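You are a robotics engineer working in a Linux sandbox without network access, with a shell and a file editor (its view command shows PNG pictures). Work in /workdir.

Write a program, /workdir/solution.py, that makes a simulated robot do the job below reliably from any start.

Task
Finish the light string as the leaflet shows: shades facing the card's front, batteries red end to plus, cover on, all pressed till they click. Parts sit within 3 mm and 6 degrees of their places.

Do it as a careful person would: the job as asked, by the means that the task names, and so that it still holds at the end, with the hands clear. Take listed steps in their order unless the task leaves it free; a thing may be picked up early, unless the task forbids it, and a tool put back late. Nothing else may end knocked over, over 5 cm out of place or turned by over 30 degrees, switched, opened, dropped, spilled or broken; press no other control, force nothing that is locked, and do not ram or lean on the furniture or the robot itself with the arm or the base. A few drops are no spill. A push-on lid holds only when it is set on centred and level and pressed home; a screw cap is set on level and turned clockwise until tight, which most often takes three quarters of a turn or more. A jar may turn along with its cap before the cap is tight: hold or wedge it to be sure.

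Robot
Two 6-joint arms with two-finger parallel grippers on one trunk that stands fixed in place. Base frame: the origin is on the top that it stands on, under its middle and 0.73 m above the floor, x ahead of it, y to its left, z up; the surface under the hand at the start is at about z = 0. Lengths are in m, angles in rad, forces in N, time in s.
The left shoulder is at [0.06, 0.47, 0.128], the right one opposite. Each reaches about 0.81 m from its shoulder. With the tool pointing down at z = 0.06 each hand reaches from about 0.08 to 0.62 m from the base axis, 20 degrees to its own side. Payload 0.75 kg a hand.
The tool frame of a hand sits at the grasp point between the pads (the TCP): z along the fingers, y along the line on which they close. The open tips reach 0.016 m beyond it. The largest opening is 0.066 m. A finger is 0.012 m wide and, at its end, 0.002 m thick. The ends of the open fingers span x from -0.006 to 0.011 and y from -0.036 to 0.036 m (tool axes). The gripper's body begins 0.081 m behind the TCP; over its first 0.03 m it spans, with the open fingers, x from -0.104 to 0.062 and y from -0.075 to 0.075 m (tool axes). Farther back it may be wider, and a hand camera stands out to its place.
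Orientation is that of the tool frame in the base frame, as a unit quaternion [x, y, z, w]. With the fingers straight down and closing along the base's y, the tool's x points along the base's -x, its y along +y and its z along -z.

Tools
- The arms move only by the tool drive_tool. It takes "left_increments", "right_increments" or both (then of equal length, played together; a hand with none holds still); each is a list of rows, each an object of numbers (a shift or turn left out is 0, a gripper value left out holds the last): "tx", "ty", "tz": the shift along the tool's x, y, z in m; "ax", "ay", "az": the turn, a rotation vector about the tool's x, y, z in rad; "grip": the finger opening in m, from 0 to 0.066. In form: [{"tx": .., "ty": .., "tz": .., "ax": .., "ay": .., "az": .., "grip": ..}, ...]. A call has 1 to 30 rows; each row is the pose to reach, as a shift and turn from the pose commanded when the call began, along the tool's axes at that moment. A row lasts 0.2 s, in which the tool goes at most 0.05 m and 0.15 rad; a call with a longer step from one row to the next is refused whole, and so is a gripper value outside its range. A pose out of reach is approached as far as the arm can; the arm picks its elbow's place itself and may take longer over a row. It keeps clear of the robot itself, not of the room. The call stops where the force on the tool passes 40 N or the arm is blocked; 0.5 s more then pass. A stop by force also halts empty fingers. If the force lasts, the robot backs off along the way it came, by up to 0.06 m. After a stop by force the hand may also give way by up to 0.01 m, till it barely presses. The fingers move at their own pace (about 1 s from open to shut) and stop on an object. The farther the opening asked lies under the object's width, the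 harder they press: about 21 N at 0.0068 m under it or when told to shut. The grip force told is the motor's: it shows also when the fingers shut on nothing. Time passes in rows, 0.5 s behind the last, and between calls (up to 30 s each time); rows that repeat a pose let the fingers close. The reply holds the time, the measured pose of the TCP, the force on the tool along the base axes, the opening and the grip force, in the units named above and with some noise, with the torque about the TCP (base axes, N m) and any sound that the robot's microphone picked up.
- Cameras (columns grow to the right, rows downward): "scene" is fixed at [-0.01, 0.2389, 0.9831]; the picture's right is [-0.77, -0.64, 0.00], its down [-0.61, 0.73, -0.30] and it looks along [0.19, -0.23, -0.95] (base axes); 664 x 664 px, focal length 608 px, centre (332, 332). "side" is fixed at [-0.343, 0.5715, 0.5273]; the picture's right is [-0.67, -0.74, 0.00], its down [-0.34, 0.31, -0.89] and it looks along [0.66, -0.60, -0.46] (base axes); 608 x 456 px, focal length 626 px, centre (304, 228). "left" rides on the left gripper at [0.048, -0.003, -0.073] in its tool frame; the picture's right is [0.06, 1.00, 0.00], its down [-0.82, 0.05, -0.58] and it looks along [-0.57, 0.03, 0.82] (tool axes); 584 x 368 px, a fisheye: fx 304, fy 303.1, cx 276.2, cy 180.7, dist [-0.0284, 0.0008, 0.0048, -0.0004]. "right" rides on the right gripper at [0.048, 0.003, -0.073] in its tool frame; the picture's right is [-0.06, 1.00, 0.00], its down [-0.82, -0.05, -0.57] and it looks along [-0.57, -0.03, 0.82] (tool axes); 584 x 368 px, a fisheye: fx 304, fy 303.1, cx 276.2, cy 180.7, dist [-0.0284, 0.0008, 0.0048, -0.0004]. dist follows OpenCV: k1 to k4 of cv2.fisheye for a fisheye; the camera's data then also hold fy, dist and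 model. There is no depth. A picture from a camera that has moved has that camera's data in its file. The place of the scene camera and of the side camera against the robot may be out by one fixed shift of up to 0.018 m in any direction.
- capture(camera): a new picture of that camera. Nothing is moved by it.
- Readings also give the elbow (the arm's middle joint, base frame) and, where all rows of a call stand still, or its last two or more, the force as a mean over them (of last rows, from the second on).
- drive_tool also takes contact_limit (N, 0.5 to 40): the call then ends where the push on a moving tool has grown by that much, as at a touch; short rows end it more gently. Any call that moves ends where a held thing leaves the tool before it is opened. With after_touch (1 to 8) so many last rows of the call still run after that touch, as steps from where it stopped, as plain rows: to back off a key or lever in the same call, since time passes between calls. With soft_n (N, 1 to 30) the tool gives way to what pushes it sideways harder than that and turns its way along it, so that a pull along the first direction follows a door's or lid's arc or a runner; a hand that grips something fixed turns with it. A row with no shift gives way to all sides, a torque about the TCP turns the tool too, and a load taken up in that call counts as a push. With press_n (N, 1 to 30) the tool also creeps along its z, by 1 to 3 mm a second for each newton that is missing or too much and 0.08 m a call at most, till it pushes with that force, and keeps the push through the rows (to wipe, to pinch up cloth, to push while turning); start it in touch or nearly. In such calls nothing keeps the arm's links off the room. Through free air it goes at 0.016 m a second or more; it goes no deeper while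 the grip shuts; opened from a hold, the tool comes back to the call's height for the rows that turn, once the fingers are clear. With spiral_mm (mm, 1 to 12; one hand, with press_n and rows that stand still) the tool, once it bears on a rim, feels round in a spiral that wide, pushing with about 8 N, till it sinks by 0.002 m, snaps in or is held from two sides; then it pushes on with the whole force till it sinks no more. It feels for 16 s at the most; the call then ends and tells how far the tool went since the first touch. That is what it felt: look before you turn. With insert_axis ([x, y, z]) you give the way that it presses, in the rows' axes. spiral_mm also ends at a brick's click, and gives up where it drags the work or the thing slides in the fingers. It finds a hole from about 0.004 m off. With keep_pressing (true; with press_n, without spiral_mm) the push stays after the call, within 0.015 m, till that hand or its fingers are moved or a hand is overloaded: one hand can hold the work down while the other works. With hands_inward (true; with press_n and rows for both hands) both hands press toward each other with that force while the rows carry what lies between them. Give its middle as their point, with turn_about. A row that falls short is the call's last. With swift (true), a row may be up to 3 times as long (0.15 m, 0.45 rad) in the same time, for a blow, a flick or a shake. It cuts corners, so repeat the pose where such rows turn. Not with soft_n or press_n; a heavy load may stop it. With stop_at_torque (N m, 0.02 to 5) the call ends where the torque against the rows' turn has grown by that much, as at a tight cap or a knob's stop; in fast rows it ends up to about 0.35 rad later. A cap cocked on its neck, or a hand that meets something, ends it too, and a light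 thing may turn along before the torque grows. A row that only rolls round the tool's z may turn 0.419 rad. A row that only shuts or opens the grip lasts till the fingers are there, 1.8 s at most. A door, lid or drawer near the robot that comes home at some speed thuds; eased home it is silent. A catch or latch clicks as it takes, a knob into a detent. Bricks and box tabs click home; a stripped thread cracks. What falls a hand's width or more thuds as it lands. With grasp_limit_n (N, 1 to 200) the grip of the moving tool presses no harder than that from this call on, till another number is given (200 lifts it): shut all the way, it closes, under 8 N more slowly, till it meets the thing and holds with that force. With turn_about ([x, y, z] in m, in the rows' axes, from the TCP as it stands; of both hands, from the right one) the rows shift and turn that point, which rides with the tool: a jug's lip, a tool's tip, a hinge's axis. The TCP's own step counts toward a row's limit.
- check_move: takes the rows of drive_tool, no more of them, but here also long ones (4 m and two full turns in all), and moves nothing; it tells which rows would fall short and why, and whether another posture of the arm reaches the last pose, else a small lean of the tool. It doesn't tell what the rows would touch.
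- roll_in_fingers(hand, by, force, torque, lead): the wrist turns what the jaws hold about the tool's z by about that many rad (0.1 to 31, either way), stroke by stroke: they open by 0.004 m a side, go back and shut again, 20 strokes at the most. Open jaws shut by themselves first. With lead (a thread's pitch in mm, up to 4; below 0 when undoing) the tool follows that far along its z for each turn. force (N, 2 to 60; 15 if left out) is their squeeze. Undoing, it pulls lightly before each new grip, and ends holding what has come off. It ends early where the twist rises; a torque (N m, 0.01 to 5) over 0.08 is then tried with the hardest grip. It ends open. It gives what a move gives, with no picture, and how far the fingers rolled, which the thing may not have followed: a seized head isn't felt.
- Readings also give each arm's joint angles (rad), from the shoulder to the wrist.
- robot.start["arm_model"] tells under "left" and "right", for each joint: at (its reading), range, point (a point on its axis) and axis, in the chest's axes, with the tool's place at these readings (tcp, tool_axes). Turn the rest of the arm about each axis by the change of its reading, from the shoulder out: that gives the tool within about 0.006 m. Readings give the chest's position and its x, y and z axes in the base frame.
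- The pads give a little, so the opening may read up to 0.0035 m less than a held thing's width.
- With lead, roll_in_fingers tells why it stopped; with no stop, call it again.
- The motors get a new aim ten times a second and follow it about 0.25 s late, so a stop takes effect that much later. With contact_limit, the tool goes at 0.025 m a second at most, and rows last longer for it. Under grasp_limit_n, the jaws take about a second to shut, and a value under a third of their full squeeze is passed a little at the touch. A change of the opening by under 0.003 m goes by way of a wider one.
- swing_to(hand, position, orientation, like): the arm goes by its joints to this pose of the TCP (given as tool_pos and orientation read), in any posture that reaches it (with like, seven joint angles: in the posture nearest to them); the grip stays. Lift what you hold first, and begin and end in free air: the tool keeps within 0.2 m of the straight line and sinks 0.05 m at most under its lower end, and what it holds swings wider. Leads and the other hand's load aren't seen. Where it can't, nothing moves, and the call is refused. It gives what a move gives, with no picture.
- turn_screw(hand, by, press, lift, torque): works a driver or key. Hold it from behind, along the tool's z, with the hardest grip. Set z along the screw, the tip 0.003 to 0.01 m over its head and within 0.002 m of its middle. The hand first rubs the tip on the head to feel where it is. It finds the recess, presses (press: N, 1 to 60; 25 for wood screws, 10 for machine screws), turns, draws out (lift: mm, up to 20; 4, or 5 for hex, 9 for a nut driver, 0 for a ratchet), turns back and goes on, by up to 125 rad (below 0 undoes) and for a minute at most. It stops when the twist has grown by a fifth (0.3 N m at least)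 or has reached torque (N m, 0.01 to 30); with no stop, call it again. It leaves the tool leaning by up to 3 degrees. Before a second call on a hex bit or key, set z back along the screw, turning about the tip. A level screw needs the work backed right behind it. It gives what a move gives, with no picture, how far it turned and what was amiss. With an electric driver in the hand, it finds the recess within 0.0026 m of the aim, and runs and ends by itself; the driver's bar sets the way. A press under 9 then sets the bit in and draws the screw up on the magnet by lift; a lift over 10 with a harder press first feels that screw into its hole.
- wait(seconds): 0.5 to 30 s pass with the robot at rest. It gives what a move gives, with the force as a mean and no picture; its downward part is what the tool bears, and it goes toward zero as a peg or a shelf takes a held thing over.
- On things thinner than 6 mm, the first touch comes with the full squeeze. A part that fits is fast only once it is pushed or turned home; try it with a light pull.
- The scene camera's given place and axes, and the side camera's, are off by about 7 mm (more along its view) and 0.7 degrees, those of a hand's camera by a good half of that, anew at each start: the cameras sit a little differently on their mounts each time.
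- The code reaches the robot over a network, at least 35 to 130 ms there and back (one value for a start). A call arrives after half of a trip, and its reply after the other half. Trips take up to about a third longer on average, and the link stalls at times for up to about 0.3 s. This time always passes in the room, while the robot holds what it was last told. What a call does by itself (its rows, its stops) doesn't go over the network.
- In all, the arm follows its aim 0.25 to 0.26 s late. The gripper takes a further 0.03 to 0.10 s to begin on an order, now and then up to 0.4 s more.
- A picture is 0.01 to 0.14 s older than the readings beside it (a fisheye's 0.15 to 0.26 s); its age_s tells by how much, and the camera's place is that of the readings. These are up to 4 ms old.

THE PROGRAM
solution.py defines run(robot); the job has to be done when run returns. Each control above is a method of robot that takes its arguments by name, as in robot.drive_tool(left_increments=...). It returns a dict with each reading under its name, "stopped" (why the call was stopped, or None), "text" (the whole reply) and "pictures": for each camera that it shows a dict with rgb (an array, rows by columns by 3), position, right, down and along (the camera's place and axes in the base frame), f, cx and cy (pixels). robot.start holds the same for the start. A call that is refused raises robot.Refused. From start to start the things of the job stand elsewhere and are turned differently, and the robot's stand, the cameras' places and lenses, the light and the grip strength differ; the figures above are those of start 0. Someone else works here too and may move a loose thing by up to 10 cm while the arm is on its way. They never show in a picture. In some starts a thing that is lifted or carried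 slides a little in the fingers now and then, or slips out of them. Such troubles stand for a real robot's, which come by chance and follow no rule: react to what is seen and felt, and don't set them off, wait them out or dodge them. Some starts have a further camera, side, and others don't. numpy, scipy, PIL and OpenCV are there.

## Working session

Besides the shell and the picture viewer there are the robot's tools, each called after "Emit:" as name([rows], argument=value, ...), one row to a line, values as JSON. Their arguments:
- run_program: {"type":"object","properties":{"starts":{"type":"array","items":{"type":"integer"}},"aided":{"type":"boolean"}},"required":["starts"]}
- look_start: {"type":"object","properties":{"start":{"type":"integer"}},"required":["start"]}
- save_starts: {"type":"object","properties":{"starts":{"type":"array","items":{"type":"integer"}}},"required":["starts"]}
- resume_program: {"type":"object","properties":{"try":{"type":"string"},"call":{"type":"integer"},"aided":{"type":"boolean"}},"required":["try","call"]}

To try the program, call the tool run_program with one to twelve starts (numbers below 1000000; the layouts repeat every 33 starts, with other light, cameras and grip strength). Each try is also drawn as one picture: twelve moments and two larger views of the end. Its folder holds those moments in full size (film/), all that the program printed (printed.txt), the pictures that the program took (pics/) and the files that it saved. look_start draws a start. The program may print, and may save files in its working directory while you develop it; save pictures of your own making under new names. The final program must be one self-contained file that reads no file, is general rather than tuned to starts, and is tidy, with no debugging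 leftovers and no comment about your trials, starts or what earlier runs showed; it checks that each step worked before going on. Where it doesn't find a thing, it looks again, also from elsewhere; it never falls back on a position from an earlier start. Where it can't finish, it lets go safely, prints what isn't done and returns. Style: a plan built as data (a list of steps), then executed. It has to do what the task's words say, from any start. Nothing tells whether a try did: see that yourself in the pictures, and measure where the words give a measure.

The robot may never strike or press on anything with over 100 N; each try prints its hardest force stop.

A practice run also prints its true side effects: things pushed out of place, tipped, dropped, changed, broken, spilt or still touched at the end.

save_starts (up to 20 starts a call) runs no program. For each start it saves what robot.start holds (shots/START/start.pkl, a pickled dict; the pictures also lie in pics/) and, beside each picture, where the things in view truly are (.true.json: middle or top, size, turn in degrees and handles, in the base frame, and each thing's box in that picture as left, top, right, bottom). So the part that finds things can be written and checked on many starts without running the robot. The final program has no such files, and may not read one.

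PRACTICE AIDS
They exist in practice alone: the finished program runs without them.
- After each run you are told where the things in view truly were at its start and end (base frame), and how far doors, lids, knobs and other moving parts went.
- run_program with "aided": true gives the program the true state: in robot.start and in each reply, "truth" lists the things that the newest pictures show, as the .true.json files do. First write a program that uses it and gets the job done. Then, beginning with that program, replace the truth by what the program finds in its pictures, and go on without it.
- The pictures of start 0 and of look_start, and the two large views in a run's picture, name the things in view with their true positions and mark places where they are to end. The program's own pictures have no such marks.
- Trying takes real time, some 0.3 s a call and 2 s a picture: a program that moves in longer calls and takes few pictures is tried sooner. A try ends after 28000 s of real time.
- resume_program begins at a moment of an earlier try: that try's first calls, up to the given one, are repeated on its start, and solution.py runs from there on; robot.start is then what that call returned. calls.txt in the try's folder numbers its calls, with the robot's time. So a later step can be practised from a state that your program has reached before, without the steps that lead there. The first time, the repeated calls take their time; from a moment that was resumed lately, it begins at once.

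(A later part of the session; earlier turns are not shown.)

Emit:
run_program(starts=[0,2])

```text
start 0: the program ran to its end; ended at 210 s after 258 calls; force stops 0; side effects: none; picture: runs/005_start0/film.png
truly, at the start (base frame, m): pumpkin shade middle [0.231, 0.269, 0.02], turned 175.0 degrees; ghost shade middle [0.17, -0.234, 0.022], turned -85.0 degrees; cauldron shade middle [0.157, 0.301, 0.017], turned -120.0 degrees; pumpkin shade middle [0.412, -0.254, 0.02], turned -137.0 degrees; ghost shade middle [0.374, 0.323, 0.022], turned 52.0 degrees; cauldron shade middle [0.312, 0.223, 0.017], turned -76.0 degrees; battery middle [0.287, -0.287, 0.011], turned -90.0 degrees; battery middle [0.327, -0.287, 0.011], turned -90.0 degrees; battery cover middle [0.151, -0.359, 0.011], turned -103.0 degrees; light string card middle [0.275, -0.01, 0.024], turned -90.0 degrees; leaflet middle [0.528, 0.077, 0.133], turned -86.0 degrees; ball of twine middle [0.274, 0.428, 0.036], turned -111.0 degrees
truly, at the end (base frame, m): pumpkin shade middle [0.231, 0.269, 0.02], turned 175.0 degrees; ghost shade middle [0.17, -0.234, 0.022], turned -85.0 degrees; cauldron shade middle [0.157, 0.301, 0.017], turned -120.0 degrees; pumpkin shade middle [0.412, -0.254, 0.02], turned -137.0 degrees; ghost shade middle [0.374, 0.323, 0.022], turned 52.0 degrees; cauldron shade middle [0.312, 0.223, 0.017], turned -76.0 degrees; battery middle [0.287, -0.287, 0.011], turned -90.0 degrees; battery middle [0.327, -0.287, 0.011], turned -90.0 degrees; battery cover middle [0.151, -0.359, 0.011], turned -103.0 degrees; ball of twine middle [0.274, 0.428, 0.036], turned -111.0 degrees; light string card middle [0.275, -0.01, 0.024], turned -90.0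 degrees; leaflet middle [0.528, 0.077, 0.133], turned -86.0 degrees
7] err mm [ 0.3 -0.9 10.1] deg [-1.03 -0.69  0.  ] F [0.8, -2.0, 1.8] None []
left go [0.3  0.12 0.07] err mm [0.3 0.7 0.3] deg [-0.23 -0.11  0.  ] F [0.3, -1.7, 1.8] None []
left go [0.25 0.14 0.07] err mm [ 3.   1.8 -7.3] deg [ 0.92  0.34 -0.46] F [3.8, -5.0, -0.2] None []
left go [0.25 0.14 0.07] err mm [ 0.5  1.3 -1.4] deg [0.11 0.   0.11] F [3.5, -4.5, -0.3] None []
left go [0.29 0.04 0.07] err mm [-1.6  4.6  3.9] deg [0.   0.11 0.  ] F [-2.1, 5.0, -1.1] None []
left go [0.29 0.04 0.07] err mm [ 1.  -1.1  0.7] deg [0.   0.11 0.11] F [-2.6, 6.5, -1.9] None []
left go [ 0.25 -0.03  0.07] err mm [-0.7 -1.2 -1.1] deg [ 0.11  0.11 -0.23] F [-2.3, 8.2, -0.2] None []
left go [ 0.25 -0.03  0.07] err mm [ 0.5 -3.1 -1.5] deg [-0.34 -0.23  0.11] F [2.5, -6.0, 0.2] None []
left go [0.275 0.12  0.08 ] err mm [-1.3 -2.  -2.2] deg [0.54 0.39 0.55] F [1.9, -5.1, -0.1] None []
left go [0.275 0.12  0.08 ] err mm [-1.1  0.3  0. ] deg [-0.26 -0.02 -0.21] F [3.0, -5.2, -0.2] None []
left go [0.275 0.12  0.08 ] err mm [-0.8  1.6  0.4] deg [-0.24 -0.08  0.12] F [2.0, -3.1, -0.9] None []
left go [0.275 0.12  0.08 ] err mm [-0.8  2.3  0.7] deg [ 0.08 -0.08 -0.21] F [-1.7, 1.7, -1.5] None []
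left go [0.275 0.12  0.1  ] err mm [-0.1  1.1 -5.3] deg [ 0.8   0.34 -0.8 ] F [-0.5, 0.2, -2.8] None []
left go [0.275 0.12  0.1  ] err mm [ 0.5  0.5 -0.2] deg [0.23 0.11 0.11] F [0.1, -0.7, -2.7] None []
left go [0.275 0.1   0.1  ] err mm [2.5 1.2 8.8] deg [-1.07 -0.7   0.32] F [-1.6, 4.8, -0.6] None []
left go [0.275 0.1   0.1  ] err mm [-0.4 -0.9  1.7] deg [-0.32 -0.13  0.21] F [-1.6, 4.3, -0.6] None []
left go [0.275 0.1   0.1  ] err mm [-0.6 -1.6 -0.4] deg [ 0.    0.16 -0.36] F [-1.3, 4.1, -0.6] None []
left go [0.275 0.1   0.1  ] err mm [-0.4 -1.3 -0.5] deg [ 0.16 -0.   -0.04] F [-1.5, 2.8, 0.3] None []
left go [0.25 0.25 0.15] err mm [ 0.7 -3.5 -1. ] deg [-0.34 -0.11  0.46] F [2.2, -3.5, 0.2] None []
left go [0.25 0.25 0.15] err mm [-0.6  0.9 -0.3] deg [ 0.    0.23 -0.23] F [1.7, -3.9, 0.1] None []
left go [0.2 0.2 0.1] err mm [2.6 1.4 5.9] deg [-0.75 -0.64  1.1 ] F [0.4, -1.0, 1.3] None []
left go [0.2 0.2 0.1] err mm [ 0.1  0.9 -1.5] deg [ 0.19 -0.17 -0.31] F [0.4, -0.9, 1.9] None []
left go [0.36 0.25 0.12] err mm [-5.9 -1.3 -6.2] deg [ 0.52  0.76 -0.56] F [-4.2, 2.8, -1.4] None []
left go [0.36 0.25 0.12] err mm [-1.4 -1.4 -1.8] deg [ 0.39  0.57 -0.31] F [-2.8, 2.4, -0.8] None []
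left go [0.25 0.35 0.2 ] err mm [ 5.2 -1.   0.4] deg [-0.69 -0.57 -0.69] F [3.3, -1.8, 1.6] None []

start 2: the program ran to its end; ended at 203 s after 258 calls; force stops 0; side effects: none; picture: runs/005_start2/film.png
truly, at the start (base frame, m): pumpkin shade middle [0.109, 0.184, 0.02], turned -67.0 degrees; ghost shade middle [0.177, -0.17, 0.022], turned -92.0 degrees; cauldron shade middle [0.144, 0.299, 0.017], turned -124.0 degrees; pumpkin shade middle [0.385, -0.305, 0.02], turned -139.0 degrees; ghost shade middle [0.347, 0.28, 0.022], turned -68.0 degrees; cauldron shade middle [0.409, 0.266, 0.017], turned -99.0 degrees; battery middle [0.287, -0.287, 0.011], turned -90.0 degrees; battery middle [0.326, -0.282, 0.011], turned -90.0 degrees; battery cover middle [0.17, -0.382, 0.011], turned -90.0 degrees; light string card middle [0.275, -0.01, 0.024], turned -90.0 degrees; leaflet middle [0.607, -0.002, 0.133], turned -89.0 degrees; ball of twine middle [0.296, 0.409, 0.036], turned -95.0 degrees
truly, at the end (base frame, m): pumpkin shade middle [0.109, 0.184, 0.02], turned -67.0 degrees; ghost shade middle [0.177, -0.17, 0.022], turned -92.0 degrees; cauldron shade middle [0.144, 0.299, 0.017], turned -124.0 degrees; pumpkin shade middle [0.385, -0.305, 0.02], turned -139.0 degrees; ghost shade middle [0.347, 0.28, 0.022], turned -68.0 degrees; cauldron shade middle [0.409, 0.266, 0.017], turned -99.0 degrees; battery middle [0.287, -0.287, 0.011], turned -90.0 degrees; battery middle [0.326, -0.282, 0.011], turned -90.0 degrees; battery cover middle [0.17, -0.382, 0.011], turned -90.0 degrees; ball of twine middle [0.296, 0.409, 0.036], turned -95.0 degrees; light string card middle [0.275, -0.01, 0.024], turned -90.0 degrees
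.12 0.07] err mm [ 2.7 -1.6 12.2] deg [-1.15 -0.8  -0.11] F [1.1, -1.3, 1.6] None []
left go [0.3  0.12 0.07] err mm [ 1.   1.3 -2.3] deg [-0.34 -0.34 -0.23] F [0.9, -1.4, 2.0] None []
left go [0.25 0.14 0.07] err mm [ 1.9  0.7 -9. ] deg [1.15 0.46 0.11] F [3.0, -3.9, -0.4] None []
left go [0.25 0.14 0.07] err mm [1.2 1.3 0. ] deg [0.11 0.11 0.23] F [3.2, -5.2, -1.0] None []
left go [0.29 0.04 0.07] err mm [-0.2  6.   4.2] deg [-0.11  0.    0.11] F [-3.3, 5.4, -0.6] None []
left go [0.29 0.04 0.07] err mm [ 0.3 -1.6  0.5] deg [-0.11  0.   -0.11] F [-3.4, 5.4, -0.6] None []
left go [ 0.25 -0.03  0.07] err mm [-4.8 -2.2 -2.3] deg [ 0.   0.  -0.8] F [-2.8, 8.9, -2.2] None []
left go [ 0.25 -0.03  0.07] err mm [-1.4 -1.3 -2. ] deg [0.23 0.   0.23] F [-2.8, 6.6, -0.7] None []
left go [0.275 0.12  0.08 ] err mm [ 2.  -2.6 -1.6] deg [-0.02  0.26  0.91] F [3.2, -5.0, -0.1] None []
left go [0.275 0.12  0.08 ] err mm [0.8 0.4 0.5] deg [0.04 0.11 0.45] F [2.3, -5.0, -1.3] None []
left go [0.275 0.12  0.08 ] err mm [0.2 2.6 1. ] deg [ 0.08 -0.24  0.12] F [1.9, -2.3, -0.8] None []
left go [0.275 0.12  0.08 ] err mm [-0.3  1.5  0.9] deg [-0.08 -0.24 -0.45] F [-0.6, 1.1, -0.6] None []
left go [0.275 0.12  0.1  ] err mm [-1.9  2.  -6.9] deg [ 0.8   0.69 -0.69] F [-0.3, 0.3, -2.8] None []
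left go [0.275 0.12  0.1  ] err mm [-0.9  0.3  0.2] deg [ 0.    0.11 -0.11] F [0.6, 0.5, -2.8] None []
left go [0.275 0.1   0.1  ] err mm [ 1.1 -0.4  9.6] deg [-1.18 -0.75  0.06] F [-2.6, 5.7, -0.6] None []
left go [0.275 0.1   0.1  ] err mm [ 0.8 -0.5  1.2] deg [-0.11 -0.04  0.17] F [-2.6, 5.1, -1.2] None []
left go [0.275 0.1   0.1  ] err mm [ 0.7 -1.7  1.3] deg [-0.   -0.16 -0.12] F [-0.6, 4.6, 0.5] None []
left go [0.275 0.1   0.1  ] err mm [ 1.1 -2.4  0.7] deg [-0.24 -0.24 -0.04] F [1.6, -1.8, 1.1] None []
left go [0.25 0.25 0.15] err mm [-1.9 -1.6 -3. ] deg [0.11 0.46 0.46] F [2.7, -3.3, 0.3] None []
left go [0.25 0.25 0.15] err mm [-1.3  0.3 -0.2] deg [-0.34  0.34  0.  ] F [1.6, -3.2, 0.2] None []
left go [0.2 0.2 0.1] err mm [2.8 0.8 6.3] deg [-0.45 -0.83  0.27] F [1.1, -0.9, 1.7] None []
left go [0.2 0.2 0.1] err mm [ 1.   0.1 -0.3] deg [ 0.11 -0.03  0.05] F [0.7, -0.1, 2.3] None []
left go [0.36 0.25 0.12] err mm [-6.9  1.9 -6.9] deg [ 0.68  0.79 -0.15] F [-4.8, 3.0, -1.2] None []
left go [0.36 0.25 0.12] err mm [-1.1 -1.3 -0.2] deg [ 0.06  0.09 -0.31] F [-4.7, 2.9, -1.6] None []
left go [0.25 0.35 0.2 ] err mm [ 5.6 -0.7  0.9] deg [-0.46 -0.34 -1.03] F [2.1, -1.8, 1.6] None []
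```

```bash
cd /workdir; python3 -c "import matplotlib; print(matplotlib.__version__)"; cat > tmp/steps.py <<'E'
import pickle,numpy as np,sys
from scipy.spatial.transform import Rotation as Rot
L=pickle.load(open(sys.argv[1]+'/log.pkl','rb'))
mv=[l for l in L if l['kind']=='move' and l['h']=='right']
p0=np.array(mv[1]['reply']['right_tool_pos']);q0=np.array(mv[1]['reply']['right_joint angles'])
c=np.zeros(3)
for k,l in enumerate(mv[2:122]):
    c+=np.diag([-1,1,-1])@l['dp']
    r=l['reply']
    if (k<40 and k%2==1) or (k>=80): print(k,np.round(c*1e3,1),np.round((np.array(r['right_tool_pos'])-p0)*1e3,1),np.round((np.array(r['right_joint angles'])-q0)*1e3).astype(int)[[0,1,3,4,5,6]],r['right_force'],r['clock'])
for l in L:
    if l['kind']=='wait': r=l['reply'];print(np.round((np.array(r['right_tool_pos'])-p0)*1e3,1),r['right_force'],r['clock'])
print([int(round((l['reply']['right_joint angles'][6]-q0[6])*1e3)) for l in mv[122:142]])
E
python3 tmp/steps.py runs/005_start0
```

```text
1 [-3.  0.  0.] [-1.4 -0.7  0.2] [ 0 -7 10  2 -8  2] [3.2, 5.8, -1.0] 5.2
3 [-6.  0.  0.] [-4.4 -1.4  0.2] [  7 -14  21   2 -14   9] [3.8, 5.9, -0.4] 6.8
5 [-9.  0.  0.] [-7.5 -0.3  0.1] [ 13 -16  24   2 -15  14] [3.4, 6.2, -0.3] 8.4
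7 [-12.   0.   0.] [-10.8   0.1  -0.1] [ 21 -21  31   2 -19  23] [2.5, 5.1, -0.5] 10.0
9 [-15.   0.   0.] [-14.2  -0.6   0.5] [ 27 -26  40   2 -21  28] [3.2, 5.4, 0.3] 11.6
11 [-12.   0.   0.] [-14.3  -0.7   0.5] [ 27 -28  40   2 -21  28] [0.5, 2.3, -1.0] 13.2
13 [-9.  0.  0.] [-14.4  -1.    0.8] [ 27 -28  40   2 -17  26] [-1.1, -1.3, -1.5] 14.9
15 [-6.  0.  0.] [-11.7  -1.7   1.8] [ 21 -28  36   2 -17  19] [-2.9, -3.0, -1.4] 16.5
17 [-3.  0.  0.] [-9.3 -0.6  4.6] [ 18 -28  26   2  -8  12] [-3.0, -4.7, -0.6] 18.1
19 [-0.  0.  0.] [-5.8 -0.5  5.3] [ 11 -23  17   2  -5   5] [-2.6, -5.1, -0.1] 19.7
21 [3. 0. 0.] [-3.1 -1.   5.6] [  4 -21  12   2  -3   0] [-3.2, -5.5, -0.4] 21.3
23 [6. 0. 0.] [-0.1 -0.8  5.7] [ -1 -16   3   2   0  -5] [-3.3, -5.2, -0.2] 22.9
25 [9. 0. 0.] [ 2.7 -0.2  5.1] [ -7  -9  -4   2   0 -12] [-2.7, -4.5, 0.0] 24.5
27 [12.  0.  0.] [ 6.  -1.   5.5] [-14  -7  -9   2   4 -19] [-3.1, -4.2, -0.1] 26.2
29 [15.  0.  0.] [ 9.2 -1.1  5.7] [-21  -2 -18   2   7 -24] [-3.2, -4.0, -0.9] 27.8
31 [12.  0.  0.] [ 9.5 -0.9  5.7] [-21  -2 -18   2   7 -24] [-0.7, -1.3, 0.8] 29.5
33 [9. 0. 0.] [ 9.7 -0.2  5.4] [-21  -2 -18   2   4 -23] [1.6, 2.7, 1.1] 31.1
35 [6. 0. 0.] [ 6.8 -0.3  3.8] [-14  -2 -11   0   0 -16] [2.0, 3.4, 1.1] 32.7
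37 [3. 0. 0.] [ 3.2 -0.3  1.8] [-7 -2 -4  0 -1 -9] [2.9, 4.0, -0.1] 34.3
39 [0. 0. 0.] [ 1.1 -0.8  0.1] [-3 -4  3  0 -3 -3] [3.6, 4.6, 0.0] 35.9
80 [ 0.  -0.  -1.5] [-0.7 -3.3  4.5] [ -3 -23  17   0  -7  -2] [-1.8, -4.0, -0.1] 69.1
81 [ 0. -0. -3.] [-0.6 -2.2  4.3] [ -1 -21  17   0 -12  -2] [-1.2, -3.5, 0.1] 69.9
82 [ 0.  -0.  -4.5] [-0.1 -1.2  3.3] [ -1 -19  17   0 -17  -2] [-0.6, -1.6, 0.8] 70.7
83 [ 0. -0. -6.] [ 0.2 -0.4  3.2] [ -1 -19  17   0 -22  -2] [0.7, -0.6, 1.4] 71.5
84 [ 0.  -0.  -7.5] [0.4 0.1 2.3] [ -1 -18  17   0 -26  -2] [0.9, 0.2, 1.7] 72.4
85 [ 0. -0. -9.] [0.8 0.9 0.3] [ -1 -12  17   0 -29  -2] [0.0, 0.9, 1.3] 73.2
86 [  0.   -0.  -10.5] [ 0.5  0.3 -1.1] [ -1 -12  22   0 -33  -2] [2.5, 0.4, 2.7] 74.0
87 [  0.  -0. -12.] [ 0.7  0.4 -2. ] [ -1 -11  22   0 -36  -2] [-0.4, -0.1, 0.4] 74.8
88 [  0.   -0.  -13.5] [ 0.5  0.9 -2.8] [ -1  -9  24   0 -40  -2] [0.6, 0.6, 0.9] 75.6
89 [  0.  -0. -15.] [ 0.6  1.1 -4.6] [ -1  -7  26   0 -47  -2] [-0.1, 0.1, 1.9] 76.4
90 [  0.   -0.  -13.5] [ 0.4  0.9 -4.8] [ -1  -7  26   0 -45  -2] [0.4, 0.8, 1.4] 77.3
91 [  0.  -0. -12.] [-0.3 -0.5 -5. ] [ -1  -7  28   0 -38  -2] [-0.5, -1.4, 0.6] 78.1
92 [  0.   -0.  -10.5] [-0.6 -1.  -5. ] [  0  -7  28   0 -36  -2] [0.6, -1.3, -0.1] 78.9
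93 [ 0. -0. -9.] [-0.9 -1.4 -5.1] [  0  -5  28   0 -31  -2] [-0.1, -1.1, -0.2] 79.7
94 [ 0.  -0.  -7.5] [-1.1 -1.8 -5.1] [  0  -5  26   0 -29  -2] [0.2, 0.1, -1.2] 80.5
95 [ 0. -0. -6.] [-1.2 -2.5 -4.8] [  0  -7  26   0 -26  -2] [-0.7, -2.8, -1.7] 81.3
96 [ 0.  -0.  -4.5] [-1.9 -3.2 -4.8] [  0  -7  26   0 -21  -2] [-0.7, -2.3, -1.9] 82.1
97 [ 0. -0. -3.] [-1.8 -2.9 -3.5] [  0  -7  21   0 -15  -2] [-0.3, -1.4, -1.1] 82.9
98 [ 0.  -0.  -1.5] [-1.9 -3.1 -2.6] [  0  -7  19   0 -10  -2] [-0.4, -1.4, -1.7] 83.7
99 [ 0. -0. -0.] [-2.  -3.4 -1.9] [ 0 -7 15  0 -5 -2] [-0.1, -1.3, -2.5] 84.5
100 [ 0.  -0.   1.5] [-2.3 -3.7 -1.4] [ 0 -7 15  0 -1 -2] [0.0, -0.7, -2.0] 85.3
101 [ 0. -0.  3.] [-2.5 -3.9 -1. ] [ 0 -7 14  0  2 -2] [-0.9, -0.6, -2.7] 86.1
102 [ 0.  -0.   4.5] [-2.3 -3.4  0.4] [ 0 -7 10  0  7 -2] [0.2, -0.5, -2.7] 86.9
103 [ 0. -0.  6.] [-2.5 -3.5  1.3] [ 0 -9  8  0 11 -2] [0.7, 0.5, -3.2] 87.7
104 [ 0.  -0.   7.5] [-2.1 -3.1  3.6] [  0 -11   1   0  16  -2] [0.4, 0.7, -2.5] 88.5
105 [ 0. -0.  9.] [-2.3 -3.5  4.3] [  0 -11   0   0  21  -2] [0.4, 0.4, -3.0] 89.3
106 [ 0.  -0.  10.5] [-2.4 -3.5  5.4] [  0 -12   0   0  23  -2] [0.4, -0.6, -2.6] 90.1
107 [ 0. -0. 12.] [-2.4 -3.3  7.6] [  0 -14  -4   0  28  -2] [-0.3, 0.0, -2.1] 90.9
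108 [ 0.  -0.  13.5] [-2.5 -3.7  8.6] [  0 -16  -6   0  32  -2] [0.0, 0.3, -2.7] 91.7
109 [ 0. -0. 15.] [-2.7 -3.9 10.6] [  0 -19  -7   0  37  -2] [0.5, -0.7, -3.0] 92.5
110 [ 0.  -0.  13.5] [-2.6 -3.5 11.1] [  0 -19  -9   0  37  -2] [0.2, -0.9, -2.5] 93.4
111 [ 0. -0. 12.] [-2.3 -2.7 11.1] [  0 -19  -9   0  34  -2] [0.3, -0.2, -1.3] 94.2
112 [ 0.  -0.  10.5] [-1.8 -1.7 11.5] [  0 -19  -9   0  28  -2] [0.9, -0.5, -0.8] 95.0
113 [ 0. -0.  9.] [-1.3 -0.8 11.6] [  0 -19  -9   0  23  -2] [0.1, 1.3, 0.2] 95.8
114 [ 0.  -0.   7.5] [-1.   0.  11.7] [  2 -21  -9   0  18  -2] [1.3, 2.5, -0.6] 96.6
115 [ 0. -0.  6.] [-0.4  0.9 11.2] [  2 -21  -9   0  13  -2] [1.4, 2.9, 1.6] 97.4
116 [ 0.  -0.   4.5] [-0.2  1.3 11.1] [  2 -21  -9   0  11  -2] [2.1, 2.9, 1.4] 98.2
117 [ 0. -0.  3.] [-0.2  1.1 10. ] [  2 -21  -6   0   6   0] [1.4, 2.1, 1.0] 99.1
118 [ 0.  -0.   1.5] [-0.4  0.8  9.2] [  2 -21  -2   0   2   0] [1.4, 2.2, 2.2] 99.8
119 [ 0. -0.  0.] [-0.5  0.9  8. ] [  2 -19   3   0  -5   0] [1.4, 2.4, 1.4] 100.7
[-0.7  0.6  7.5] [0.8, 0.7, 2.2] 103.3
[-1.1  0.5  7.1] [-0.1, 0.8, 1.2] 105.9
[-1.2  0.3  6.8] [0.8, -0.5, 0.9] 108.5
[5, 12, 23, 33, 42, 42, 39, 26, 18, 4, -2, -19, -21, -31, -42, -42, -35, -24, -16, -5]Traceback (most recent call last):
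  File "<string>", line 1, in <module>
    import matplotlib; print(matplotlib.__version__)
    ^^^^^^^^^^^^^^^^^
ModuleNotFoundError: No module named 'matplotlib'
```

```bash
cd /workdir; cat > vis0.py <<'E'
import numpy as np, cv2, pickle
from scipy.spatial.transform import Rotation as Rot
from scipy.optimize import least_squares
class Cam:
    def __init__(s,p):
        s.rgb=p['rgb']; s.t=np.array(p['position'],float)
        R=np.array([p['right'],p['down'],p['along']],float).T
        u,_,vt=np.linalg.svd(R); s.R=u@vt
        s.f=np.array([p['f'],p.get('fy',p['f'])]); s.c=np.array([p['cx'],p['cy']]); s.k=p.get('dist') if p.get('model')=='fisheye' else None
    def proj(s,X):
        X=np.asarray(X,float)
        if s.k is None: return X[...,:2]/X[...,2:]*s.f+s.c
        r=np.hypot(X[...,0],X[...,1])+1e-12; th=np.arctan2(r,X[...,2]); t2=th*th;k=s.k
        td=th*(1+t2*(k[0]+t2*(k[1]+t2*(k[2]+t2*k[3]))))
        return X[...,:2]*(td/r)[...,None]*s.f+s.c
    def ray(s,uv):
        m=(np.asarray(uv,float)-s.c)/s.f
        if s.k is None:
            d=np.concatenate([m,np.ones(m.shape[:-1]+(1,))],-1); return d/np.linalg.norm(d,axis=-1,keepdims=True)
        td=np.linalg.norm(m,axis=-1)+1e-12; th=td.copy();k=s.k
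        for _ in range(6):
            t2=th*th; th=td/(1+t2*(k[0]+t2*(k[1]+t2*(k[2]+t2*k[3]))))
        return np.concatenate([m*(np.sin(th)/td)[...,None],np.cos(th)[...,None]],-1)
    def pw(s,X,R=None,t=None):
        R=s.R if R is None else R; t=s.t if t is None else t
        return s.proj((np.asarray(X)-t)@R)
    def hit(s,uv,z,R=None,t=None):
        R=s.R if R is None else R; t=s.t if t is None else t
        d=s.ray(uv)@R.T
        return t+d*((z-t[2])/d[...,2])[...,None]
def ortho(c,R,t,x0,x1,y0,y1,z,res):
    xs=np.arange(x1,x0,-res);ys=np.arange(y1,y0,-res)
    X,Y=np.meshgrid(xs,ys,indexing='ij')
    uv=c.pw(np.stack([X,Y,np.full_like(X,z)],-1),R,t).astype(np.float32)
    return cv2.remap(c.rgb,uv[...,0],uv[...,1],cv2.INTER_CUBIC)
def caps(run):
    L=pickle.load(open(run+'/log.pkl','rb'));out=[];last=None
    for l in L:
        if l['kind']=='move': last=l['reply']
        if l['kind']=='cap':
            c=Cam(l['reply']['pictures'][l['c']]); c.name=l['c']; c.tag=l['tag']; c.state=last; out.append(c)
    return out
E
python3 - <<'E'
from vis0 import *
C=caps('runs/005_start0')
ims=[]
for i,c in enumerate(C): print(i,c.name,c.tag,c.t,end=' | ')
for i in (12,29):
    c=C[i]; ims.append(ortho(c,c.R,c.t,.19,.36,-.23,.21,.010,.0003))
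cv2.imwrite('tmp/a.png',np.vstack(ims)[...,::-1])
E
```

```text
0 right step [ 0.2076 -0.0781  0.1613] | 1 right step [ 0.2308 -0.0791  0.1666] | 2 right step [ 0.2231 -0.0783  0.1614] | 3 right step [ 0.2208 -0.0663  0.1664] | 4 right step [ 0.218  -0.0904  0.1615] | 5 right step [ 0.221  -0.082   0.1666] | 6 right step [ 0.2221 -0.0778  0.1556] | 7 right step [ 0.2197 -0.0805  0.1718] | 8 right step [ 0.2207 -0.0778  0.1685] | 9 right step [ 0.2204 -0.0765  0.167 ] | 10 right step [ 0.2201 -0.0805  0.1655] | 11 right step [ 0.2199 -0.0791  0.1658] | 12 right card [ 0.2241 -0.017   0.1931] | 13 right card [ 0.2511 -0.1182  0.1913] | 14 right card [ 0.2527 -0.1585  0.1429] | 15 right card [ 0.2046 -0.0982  0.1418] | 16 right card [ 0.2439 -0.0369  0.1423] | 17 right card [ 0.2398 -0.184   0.1523] | 18 right card [ 0.2728 -0.2003  0.1525] | 19 right card [ 0.2738 -0.1989  0.1159] | 20 right card [ 0.2725 -0.1495  0.1707] | 21 right card [ 0.2284 -0.1187  0.1718] | 22 right card [ 0.2453 -0.0858  0.1727] | 23 right card [ 0.2788 -0.0742  0.1738] | 24 right card [ 0.2771 -0.103   0.1221] | 25 right card [ 0.2792 -0.1031  0.1727] | 26 right card [ 0.2022 -0.2493  0.2246] | 27 right card [ 0.1573 -0.2218  0.1511] | 28 right card [ 0.3616 -0.2438  0.1898] | 29 left card [0.2223 0.0961 0.2241] | 30 left card [0.2226 0.014  0.1928] | 31 left card [0.2497 0.1162 0.1929] | 32 left card [0.2519 0.1179 0.1435] | 33 left card [0.202  0.138  0.1426] | 34 left card [0.2428 0.0357 0.1444] | 35 left card [ 0.2018 -0.0357  0.1418] | 36 left card [0.2382 0.1529 0.1535] | 37 left card [0.2709 0.1696 0.1542] | 38 left card [0.2272 0.1168 0.1743] | 39 left card [0.2427 0.0627 0.1754] | 40 left card [0.277  0.0505 0.1732] | 41 left card [0.2011 0.2478 0.2235] | 42 left card [0.1562 0.221  0.1719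] | 43 left card [0.3392 0.2917 0.1925] | 44 scene  [-0.01    0.2389  0.9831] | 45 side  [-0.343   0.5715  0.5273] | 
```

View /workdir/tmp/a.png

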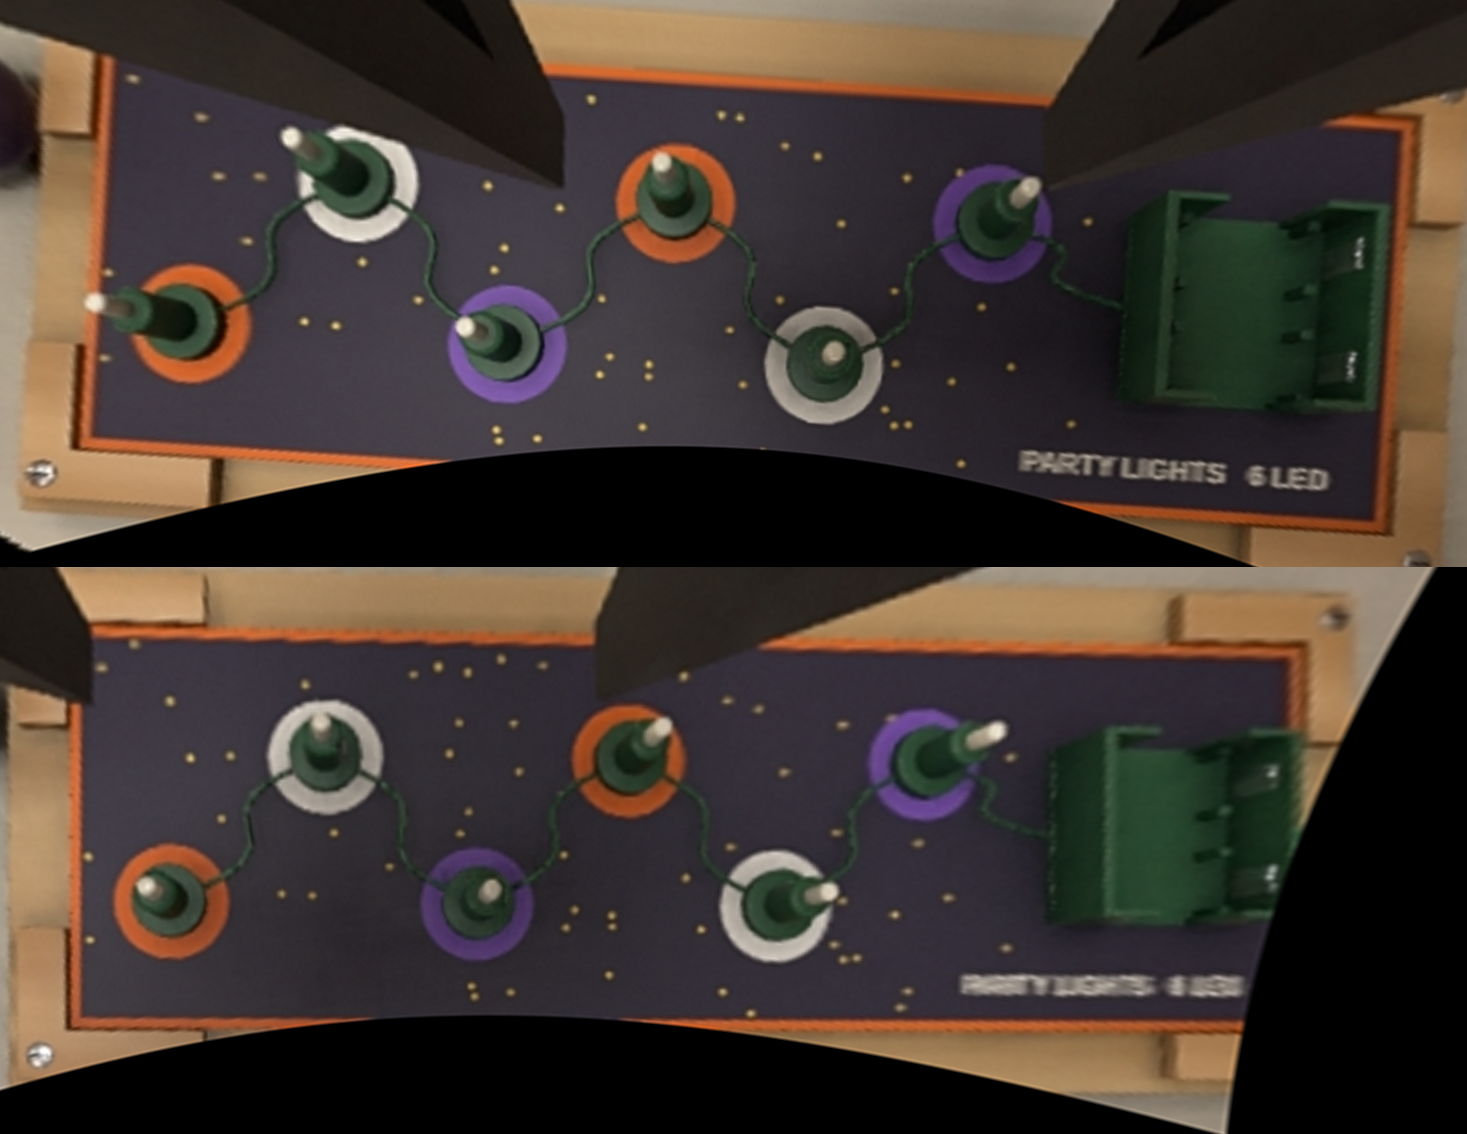

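```bash
cd /workdir; cat > card0.py <<'E'
from vis0 import *
from scipy.ndimage import map_coordinates
G=dict(rx=np.array([-.022,.022]*3),ry=.16-.046*np.arange(6),r=.017,bx=.057,by=.187)
def edges(G):
    P=[];N=[];K=[]
    a=np.arange(48)*2*np.pi/48
    for i in range(6):
        n=np.stack([np.cos(a),np.sin(a),0*a],1)
        P.append(np.array([G['rx'][i],G['ry'][i],0])+G['r']*n);N.append(n);K+= [i%3]*48
    for s in(-1,1):
        y=np.linspace(-.18,.18,90);P.append(np.stack([0*y+s*G['bx'],y,0*y],1));N.append(np.tile([-s,0,0],(90,1)));K+=[0]*90
        x=np.linspace(-.052,.052,26);P.append(np.stack([x,0*x+s*G['by'],0*x],1));N.append(np.tile([0,-s,0],(26,1)));K+=[0]*26
    return np.vstack(P),np.vstack(N).astype(float),np.array(K)
def classes(rgb):
    f=rgb.astype(np.float32)+4; r,g,b=f[...,0],f[...,1],f[...,2]
    return r,g,b
def sample(img,uv):
    return cv2.remap(img,uv[...,0].astype(np.float32),uv[...,1].astype(np.float32),cv2.INTER_LINEAR)
def isnavy(c): 
    r,g,b=c[...,0],c[...,1],c[...,2]; return (b>g*1.08)&(r>g*.95)&(b<g*1.65)&(r<b*1.12)&(b<130)&(b>22)
def kind(c):
    r,g,b=c[...,0],c[...,1],c[...,2]
    return np.stack([(r>1.5*g)&(g>1.1*b)&(r>80),(r>90)&(b>.7*r)&(g>.85*r)&(g<1.1*r),(b>1.6*g)&(r>1.1*g)&(b>60)])
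def measure(c,R,t,P,N,K,rng):
    img=c.rgb.astype(np.float32)
    u=c.pw(P,R,t);T=np.cross([0,0,1],N)
    tu=c.pw(P+T*1e-4,R,t)-u;nu=c.pw(P+N*1e-4,R,t)-u
    n=np.stack([tu[:,1],-tu[:,0]],1);n/=np.linalg.norm(n,axis=1,keepdims=True);n*=np.sign((n*nu).sum(1))[:,None]
    s=np.arange(-rng-3,rng+3.01,.5)
    pr=sample(img,u[:,None]+s[None,:,None]*n[:,None])
    V=pr.max(-1)
    g=np.zeros_like(V);g[:,1:-1]=V[:,:-2]-V[:,2:]
    ok=np.zeros(V.shape,bool);kk=kind(pr)[K,np.arange(len(K))]
    ok[:,5:-5]=kk[:,2:-8]&isnavy(pr)[:,10:]
    sc=np.where(ok,g,0)*np.exp(-.5*(s/(1.5*rng))**2)
    j=sc.argmax(1).clip(3,len(s)-4);i=np.arange(len(j))
    good=(sc[i,j]>6)&(g[i,j]>=g[i,j-1])&(g[i,j]>=g[i,j+1])
    w=np.stack([g[i,j+d] for d in(-2,-1,0,1,2)],1).clip(0)
    off=s[j]+(w@np.array([-1,-.5,0,.5,1]))/(w.sum(1)+1e-6)
    a,b_,c_=g[i,j-1],g[i,j],g[i,j+1]
    off=s[j]+.5*.5*(a-c_)/np.minimum(a-2*b_+c_,-1e-6)
    h,wd=V.shape[0],0
    good&=(u[:,0]>4)&(u[:,0]<c.rgb.shape[1]-5)&(u[:,1]>4)&(u[:,1]<c.rgb.shape[0]-5)
    return good,u+n*off[:,None],n
def coarse(c,R,t,G):
    res=.001;X0,X1,Y0,Y1=-.11,.11,-.24,.24
    o=ortho(c,R,t,X0,X1,Y0,Y1,0,res).astype(np.float32)
    k=kind(o).astype(np.float32);nv=isnavy(o).astype(np.float32)
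    M=np.dstack([k[0],k[1],k[2],nv])
    xs=np.arange(.07,-.07,-res);ys=np.arange(.2,-.2,-res);X,Y=np.meshgrid(xs,ys,indexing='ij')
    T=np.zeros(X.shape+(4,),np.float32);ins=(abs(X)<G['bx'])&(abs(Y)<G['by'])
    T[ins]=[-.3,-.3,-.3,.1];T[~ins,3]=-.5
    for i in range(6):
        d=np.hypot(X-G['rx'][i],Y-G['ry'][i]);m=(d<G['r']);T[m]=[0,0,0,-.5];T[m&(d>.01),i%3]=1
    best=(-1e9,)
    for yaw in np.radians([-6,-3,0,3,6]):
        for sc in(.94,1,1.06):
            A=cv2.getRotationMatrix2D((200,70),np.degrees(yaw),sc);A[:,2]+=[10,10]
            Tr=cv2.warpAffine(T,A,(420,160))/sc**2
            r=cv2.matchTemplate(M,Tr,cv2.TM_CCORR);_,v,_,l=cv2.minMaxLoc(r)
            if v>best[0]: best=(v,yaw,sc,l)
    v,yaw,sc,l=best
    cx=X1-(l[1]+80)*res;cy=Y1-(l[0]+210)*res
    Q=Rot.from_rotvec([0,0,-yaw]).as_matrix()
    return Q@R,Q@(t-[cx,cy,0])/sc
def track(c,R,t,G,ranges=(10,8,5,3,2,2)):
    P,N,K=edges(G);R0,t0=R,t
    for rng in ranges:
        good,q,n=measure(c,R,t,P,N,K,rng)
        def f(x):
            Rr=Rot.from_rotvec(x[:3]).as_matrix()@R
            e=((c.pw(P[good],Rr,t+x[3:])-q[good])*n[good]).sum(1)
            return np.r_[e,Rot.from_matrix(Rr@R0.T).as_rotvec()/.1,(t+x[3:]-t0)/.02]
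        r=least_squares(f,np.zeros(6),loss='cauchy',f_scale=rng/5,x_scale=[1,1,1,.15,.15,.15],max_nfev=15)
        R=Rot.from_rotvec(r.x[:3]).as_matrix()@R;t=t+r.x[3:]
    return R,t,good,q,n,r.fun[:-6]
E
cat > tmp/ba.py <<'E'
import sys; sys.path.insert(0,'.')
from card0 import *
O=np.array([.275,-.01,.010]);obs=[];allc={}
for run in ('runs/005_start0','runs/005_start2'):
    C=caps(run);allc[run]=C
    for i,c in enumerate(C):
        if c.name in('scene','side'): continue
        R,t=coarse(c,c.R,c.t-O,G)
        R,t,good,q,n,e=track(c,R,t,G)
        c.Rt=R;c.tt=t;c.ng=good.sum();c.e=np.median(abs(e))
        print(i,c.name[0],good.sum(),round(c.e,2),np.round(np.degrees(Rot.from_matrix(R@c.R.T).as_rotvec()),1),np.round((t+O-c.t)*1e3,1),end=' | ' if i%2==0 else '\n')
        if good.sum()>100 and i>10: obs.append((c,good,q,n))
    print()
def unpack(x): return dict(rx=x[:6],ry=x[6:12],r=x[12],bx=x[13],by=G['by'])
obs=obs[::2]
def f(x):
    P,_,_=edges(unpack(x));out=[]
    for k,(c,good,q,n) in enumerate(obs):
        y=x[14+6*k:20+6*k]
        out.append(((c.pw(P[good],Rot.from_rotvec(y[:3]).as_matrix()@c.Rt,c.tt+y[3:])-q[good])*n[good]).sum(1))
    return np.concatenate(out)
x0=np.r_[G['rx'],G['ry'],G['r'],G['bx'],np.zeros(6*len(obs))]
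r=least_squares(f,x0,loss='cauchy',f_scale=.3,x_scale='jac',max_nfev=15)
print({k:np.round(v*1e3,2) for k,v in unpack(r.x).items()},np.median(abs(r.fun)))
E
time python3 tmp/ba.py
```

```text
0 r 264 0.09 [-0.1 -0.   3.8] [ 2.4  0.9 -6.2] | 1 r 266 0.11 [-0.1  0.2  3.8] [ 2.4  0.9 -6. ]
2 r 257 0.13 [-0.1  0.1  3.8] [ 2.4  0.8 -6.1] | 3 r 275 0.11 [-0.1 -0.   3.8] [ 2.2  0.1 -5.7]
4 r 255 0.1 [-0.1  0.2  3.8] [ 2.8  1.2 -5.8] | 5 r 266 0.12 [-0.2  0.1  3.8] [ 2.1  0.9 -5.9]
6 r 246 0.09 [-0.1  0.2  3.8] [ 2.6  0.7 -5.3] | 7 r 267 0.11 [-0.1  0.3  3.8] [ 2.7  0.9 -6.1]
8 r 275 0.1 [-0.1  0.4  3.8] [ 3.3  0.9 -5.4] | 9 r 260 0.1 [-0.1  0.2  3.8] [ 2.7  0.9 -5.9]
10 r 266 0.1 [-0.1  0.2  3.8] [ 2.5  1.  -5.6] | 11 r 256 0.12 [-0.1  0.2  3.8] [ 2.5  0.8 -5.8]
12 r 318 0.13 [-0.1  0.2  3.7] [ 2.7  0.9 -5.8] | 13 r 277 0.1 [-0.   0.1  3.8] [ 2.2  1.4 -6. ]
14 r 145 0.1 [-0.2  0.3  3.9] [ 2.8  1.  -6.1] | 15 r 195 0.08 [-0.1  0.4  3.8] [ 3.   0.  -5.8]
16 r 217 0.11 [-0.1  0.2  3.8] [ 2.5  0.4 -5.6] | 17 r 179 0.07 [-0.2  0.2  3.7] [ 2.2  4.3 -6.5]
18 r 291 0.08 [-0.7  0.2  3.9] [ 0.1  3.9 -5.6] | 19 r 206 0.08 [-0.4  0.   4. ] [-0.2  3.9 -4.4]
20 r 336 0.11 [-0.7  0.1  3.9] [ 0.1  3.5 -5.8] | 21 r 246 0.1 [-0.1  0.4  4.1] [ 2.9  1.4 -6. ]
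22 r 123 0.09 [0.1 0.  3.9] [ 1.8 -1.7 -6.1] | 23 r 73 0.11 [ 0.3 -0.2  3.9] [ 0.1 -2.3 -6. ]
24 r 29 0.05 [ 0.5 -0.5  3.8] [-0.4 -1.8 -5.2] | 25 r 51 0.06 [ 0.  -0.2  3.9] [-0.8 -3.1 -7.1]
26 r 231 0.07 [-0.   0.   3.8] [ 2.3  1.6 -5.1] | 27 r 164 0.07 [-0.3  0.3  3.9] [ 2.8  1.5 -6.2]
28 r 103 0.07 [-0.6  0.5  3.8] [ 0.1  4.1 -6.9] | 29 l 371 0.12 [-1.6  0.3  0.2] [-5.5 -2.7  1.7]
30 l 329 0.11 [-1.7  0.6  0.1] [-4.7 -2.8  2. ] | 31 l 282 0.12 [-1.8  0.3  0.5] [-4.8 -3.7  2.3]
32 l 220 0.1 [-1.8  0.3  0.7] [-4.5 -3.1  2.6] | 33 l 237 0.1 [-1.7  0.3  0.7] [-4.7 -3.8  2. ]
34 l 266 0.12 [-1.7  0.5  0.4] [-4.2 -2.7  2. ] | 35 l 297 0.14 [-1.6  0.8  0.2] [-4.  -2.8  1.9]
36 l 264 0.1 [-1.9  0.4  0.7] [-5.3 -0.6  0.8] | 37 l 362 0.12 [-2.1  0.5  0.8] [-4.   2.2 -0.1]
38 l 305 0.11 [-1.6  0.5  0.3] [-5.1 -3.1  0.9] | 39 l 217 0.1 [-1.6  0.6  0.5] [-2.  -5.1  3.2]
40 l 174 0.15 [-1.6  0.8  0.6] [ 0.9 -4.6  3. ] | 41 l 269 0.1 [-1.9  0.2  0.4] [-5.9 -4.   2.8]
42 l 192 0.11 [-1.9  0.2  0.8] [-7.  -2.3  1.4] | 43 l 159 0.07 [-2.3 -0.1  0.6] [-4.5  2.2  0.1]

0 r 256 0.1 [-2.  -0.4 -0.4] [-4.9 -0.   2.4] | 1 r 262 0.1 [-2.  -0.3 -0.4] [-5.5  0.3  2.5]
2 r 266 0.11 [-2.  -0.4 -0.4] [-5.6  0.4  2.4] | 3 r 291 0.1 [-2.  -0.5 -0.4] [-5.7  0.2  2.2]
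4 r 266 0.1 [-2.  -0.4 -0.3] [-5.5  0.6  2.4] | 5 r 275 0.13 [-2.  -0.4 -0.4] [-5.6  0.1  2.5]
6 r 250 0.12 [-2.  -0.4 -0.4] [-5.7 -0.1  2.4] | 7 r 278 0.09 [-2.  -0.4 -0.4] [-5.5  0.3  2.4]
8 r 287 0.11 [-2.  -0.5 -0.4] [-5.9  0.3  2.5] | 9 r 265 0.11 [-2.  -0.5 -0.4] [-5.7  0.8  2.4]
10 r 286 0.12 [-2.  -0.4 -0.4] [-5.6 -0.2  2.4] | 11 r 269 0.1 [-2.  -0.5 -0.3] [-5.4  0.1  2.4]
12 r 364 0.11 [-2.  -0.6 -0.6] [-5.7  0.6  2.1] | 13 r 253 0.11 [-2.1 -0.2 -0.5] [-5.4  1.7  1.5]
14 r 160 0.09 [-1.9 -0.1 -0.2] [-6.1  0.2  2.7] | 15 r 236 0.12 [-2.  -0.5 -0.2] [-5.9 -1.   2. ]
16 r 251 0.11 [-2.  -0.4 -0.3] [-6.5  0.8  2.2] | 17 r 139 0.07 [-1.9 -0.1 -0.3] [-5.  -5.4  3.8]
18 r 295 0.09 [-1.7 -0.1 -0.2] [  0.2 -10.1   4.7] | 19 r 203 0.07 [-1.6 -0.1 -0.2] [  0.5 -10.2   5.1]
20 r 312 0.1 [-1.8 -0.3 -0.3] [ -0.7 -10.6   4.3] | 21 r 271 0.1 [-1.9 -0.4 -0.3] [-5.8  1.2  2.4]
22 r 122 0.09 [-1.9 -0.2 -0.3] [-1.6  4.6  1.6] | 23 r 85 0.13 [-2.1  0.1 -0.3] [4.4 6.  1.3]
24 r 34 0.08 [-1.9 -0.1 -0.1] [3.2 6.1 2. ] | 25 r 51 0.08 [-1.9 -0.1 -0.2] [ 3.7  4.3 -0.2]
26 r 228 0.06 [-1.8 -0.  -0.5] [-6.4  1.2  3.1] | 27 r 105 0.07 [-1.8 -0.5 -0.2] [-5.5 -4.4  3.1]
28 r 78 0.1 [-1.8  0.7 -0.4] [-2.4 -7.3  3.9] | 29 l 372 0.21 [-1.2 -1.1  0.9] [-12.7  -2.2  -0.7]
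30 l 347 0.2 [-1.2 -0.7  0.9] [-11.   -3.3  -0.4] | 31 l 283 0.21 [-1.  -1.   1.1] [-12.2  -4.1  -0.8]
32 l 225 0.25 [-1.2 -1.   1.1] [-10.1  -3.9   1.3] | 33 l 249 0.23 [-1.  -0.6  1.1] [-9.9 -4.2 -1.2]
34 l 259 0.22 [-1.  -0.8  1.2] [-10.5  -2.7  -1.1] | 35 l 282 0.16 [-1.2 -0.5  0.8] [-12.3  -4.1  -1. ]
36 l 216 0.12 [-1.4 -0.7  1.1] [-9.2  1.9 -1.3] | 37 l 354 0.2 [-1.5 -0.5  1.1] [-3.1  5.2 -1.4]
38 l 304 0.29 [-1.  -0.8  0.9] [-10.8  -3.4  -1.4] | 39 l 207 0.19 [-0.9 -0.8  1.1] [-7.1 -9.3  1.4]
40 l 179 0.18 [-0.7 -0.4  1.1] [ -0.8 -10.5   1.3] | 41 l 268 0.18 [-1.1 -1.   1. ] [-11.   -3.    0.5]
42 l 180 0.21 [-1.2 -0.8  1.2] [-10.6  -0.5   0. ] | 43 l 156 0.11 [-1.3 -0.5  1.2] [-5.4  6.9 -1.1]

{'rx': array([-22.01,  22.01, -21.98,  22.01, -21.97,  22.02]), 'ry': array([160.12, 114.09,  68.1 ,  21.99, -23.96, -70.07]), 'r': np.float64(17.09), 'bx': np.float64(56.92), 'by': np.float64(187.0)} 0.11152064848683807
real	0m20.000s
user	0m20.810s
sys	0m0.642s
```

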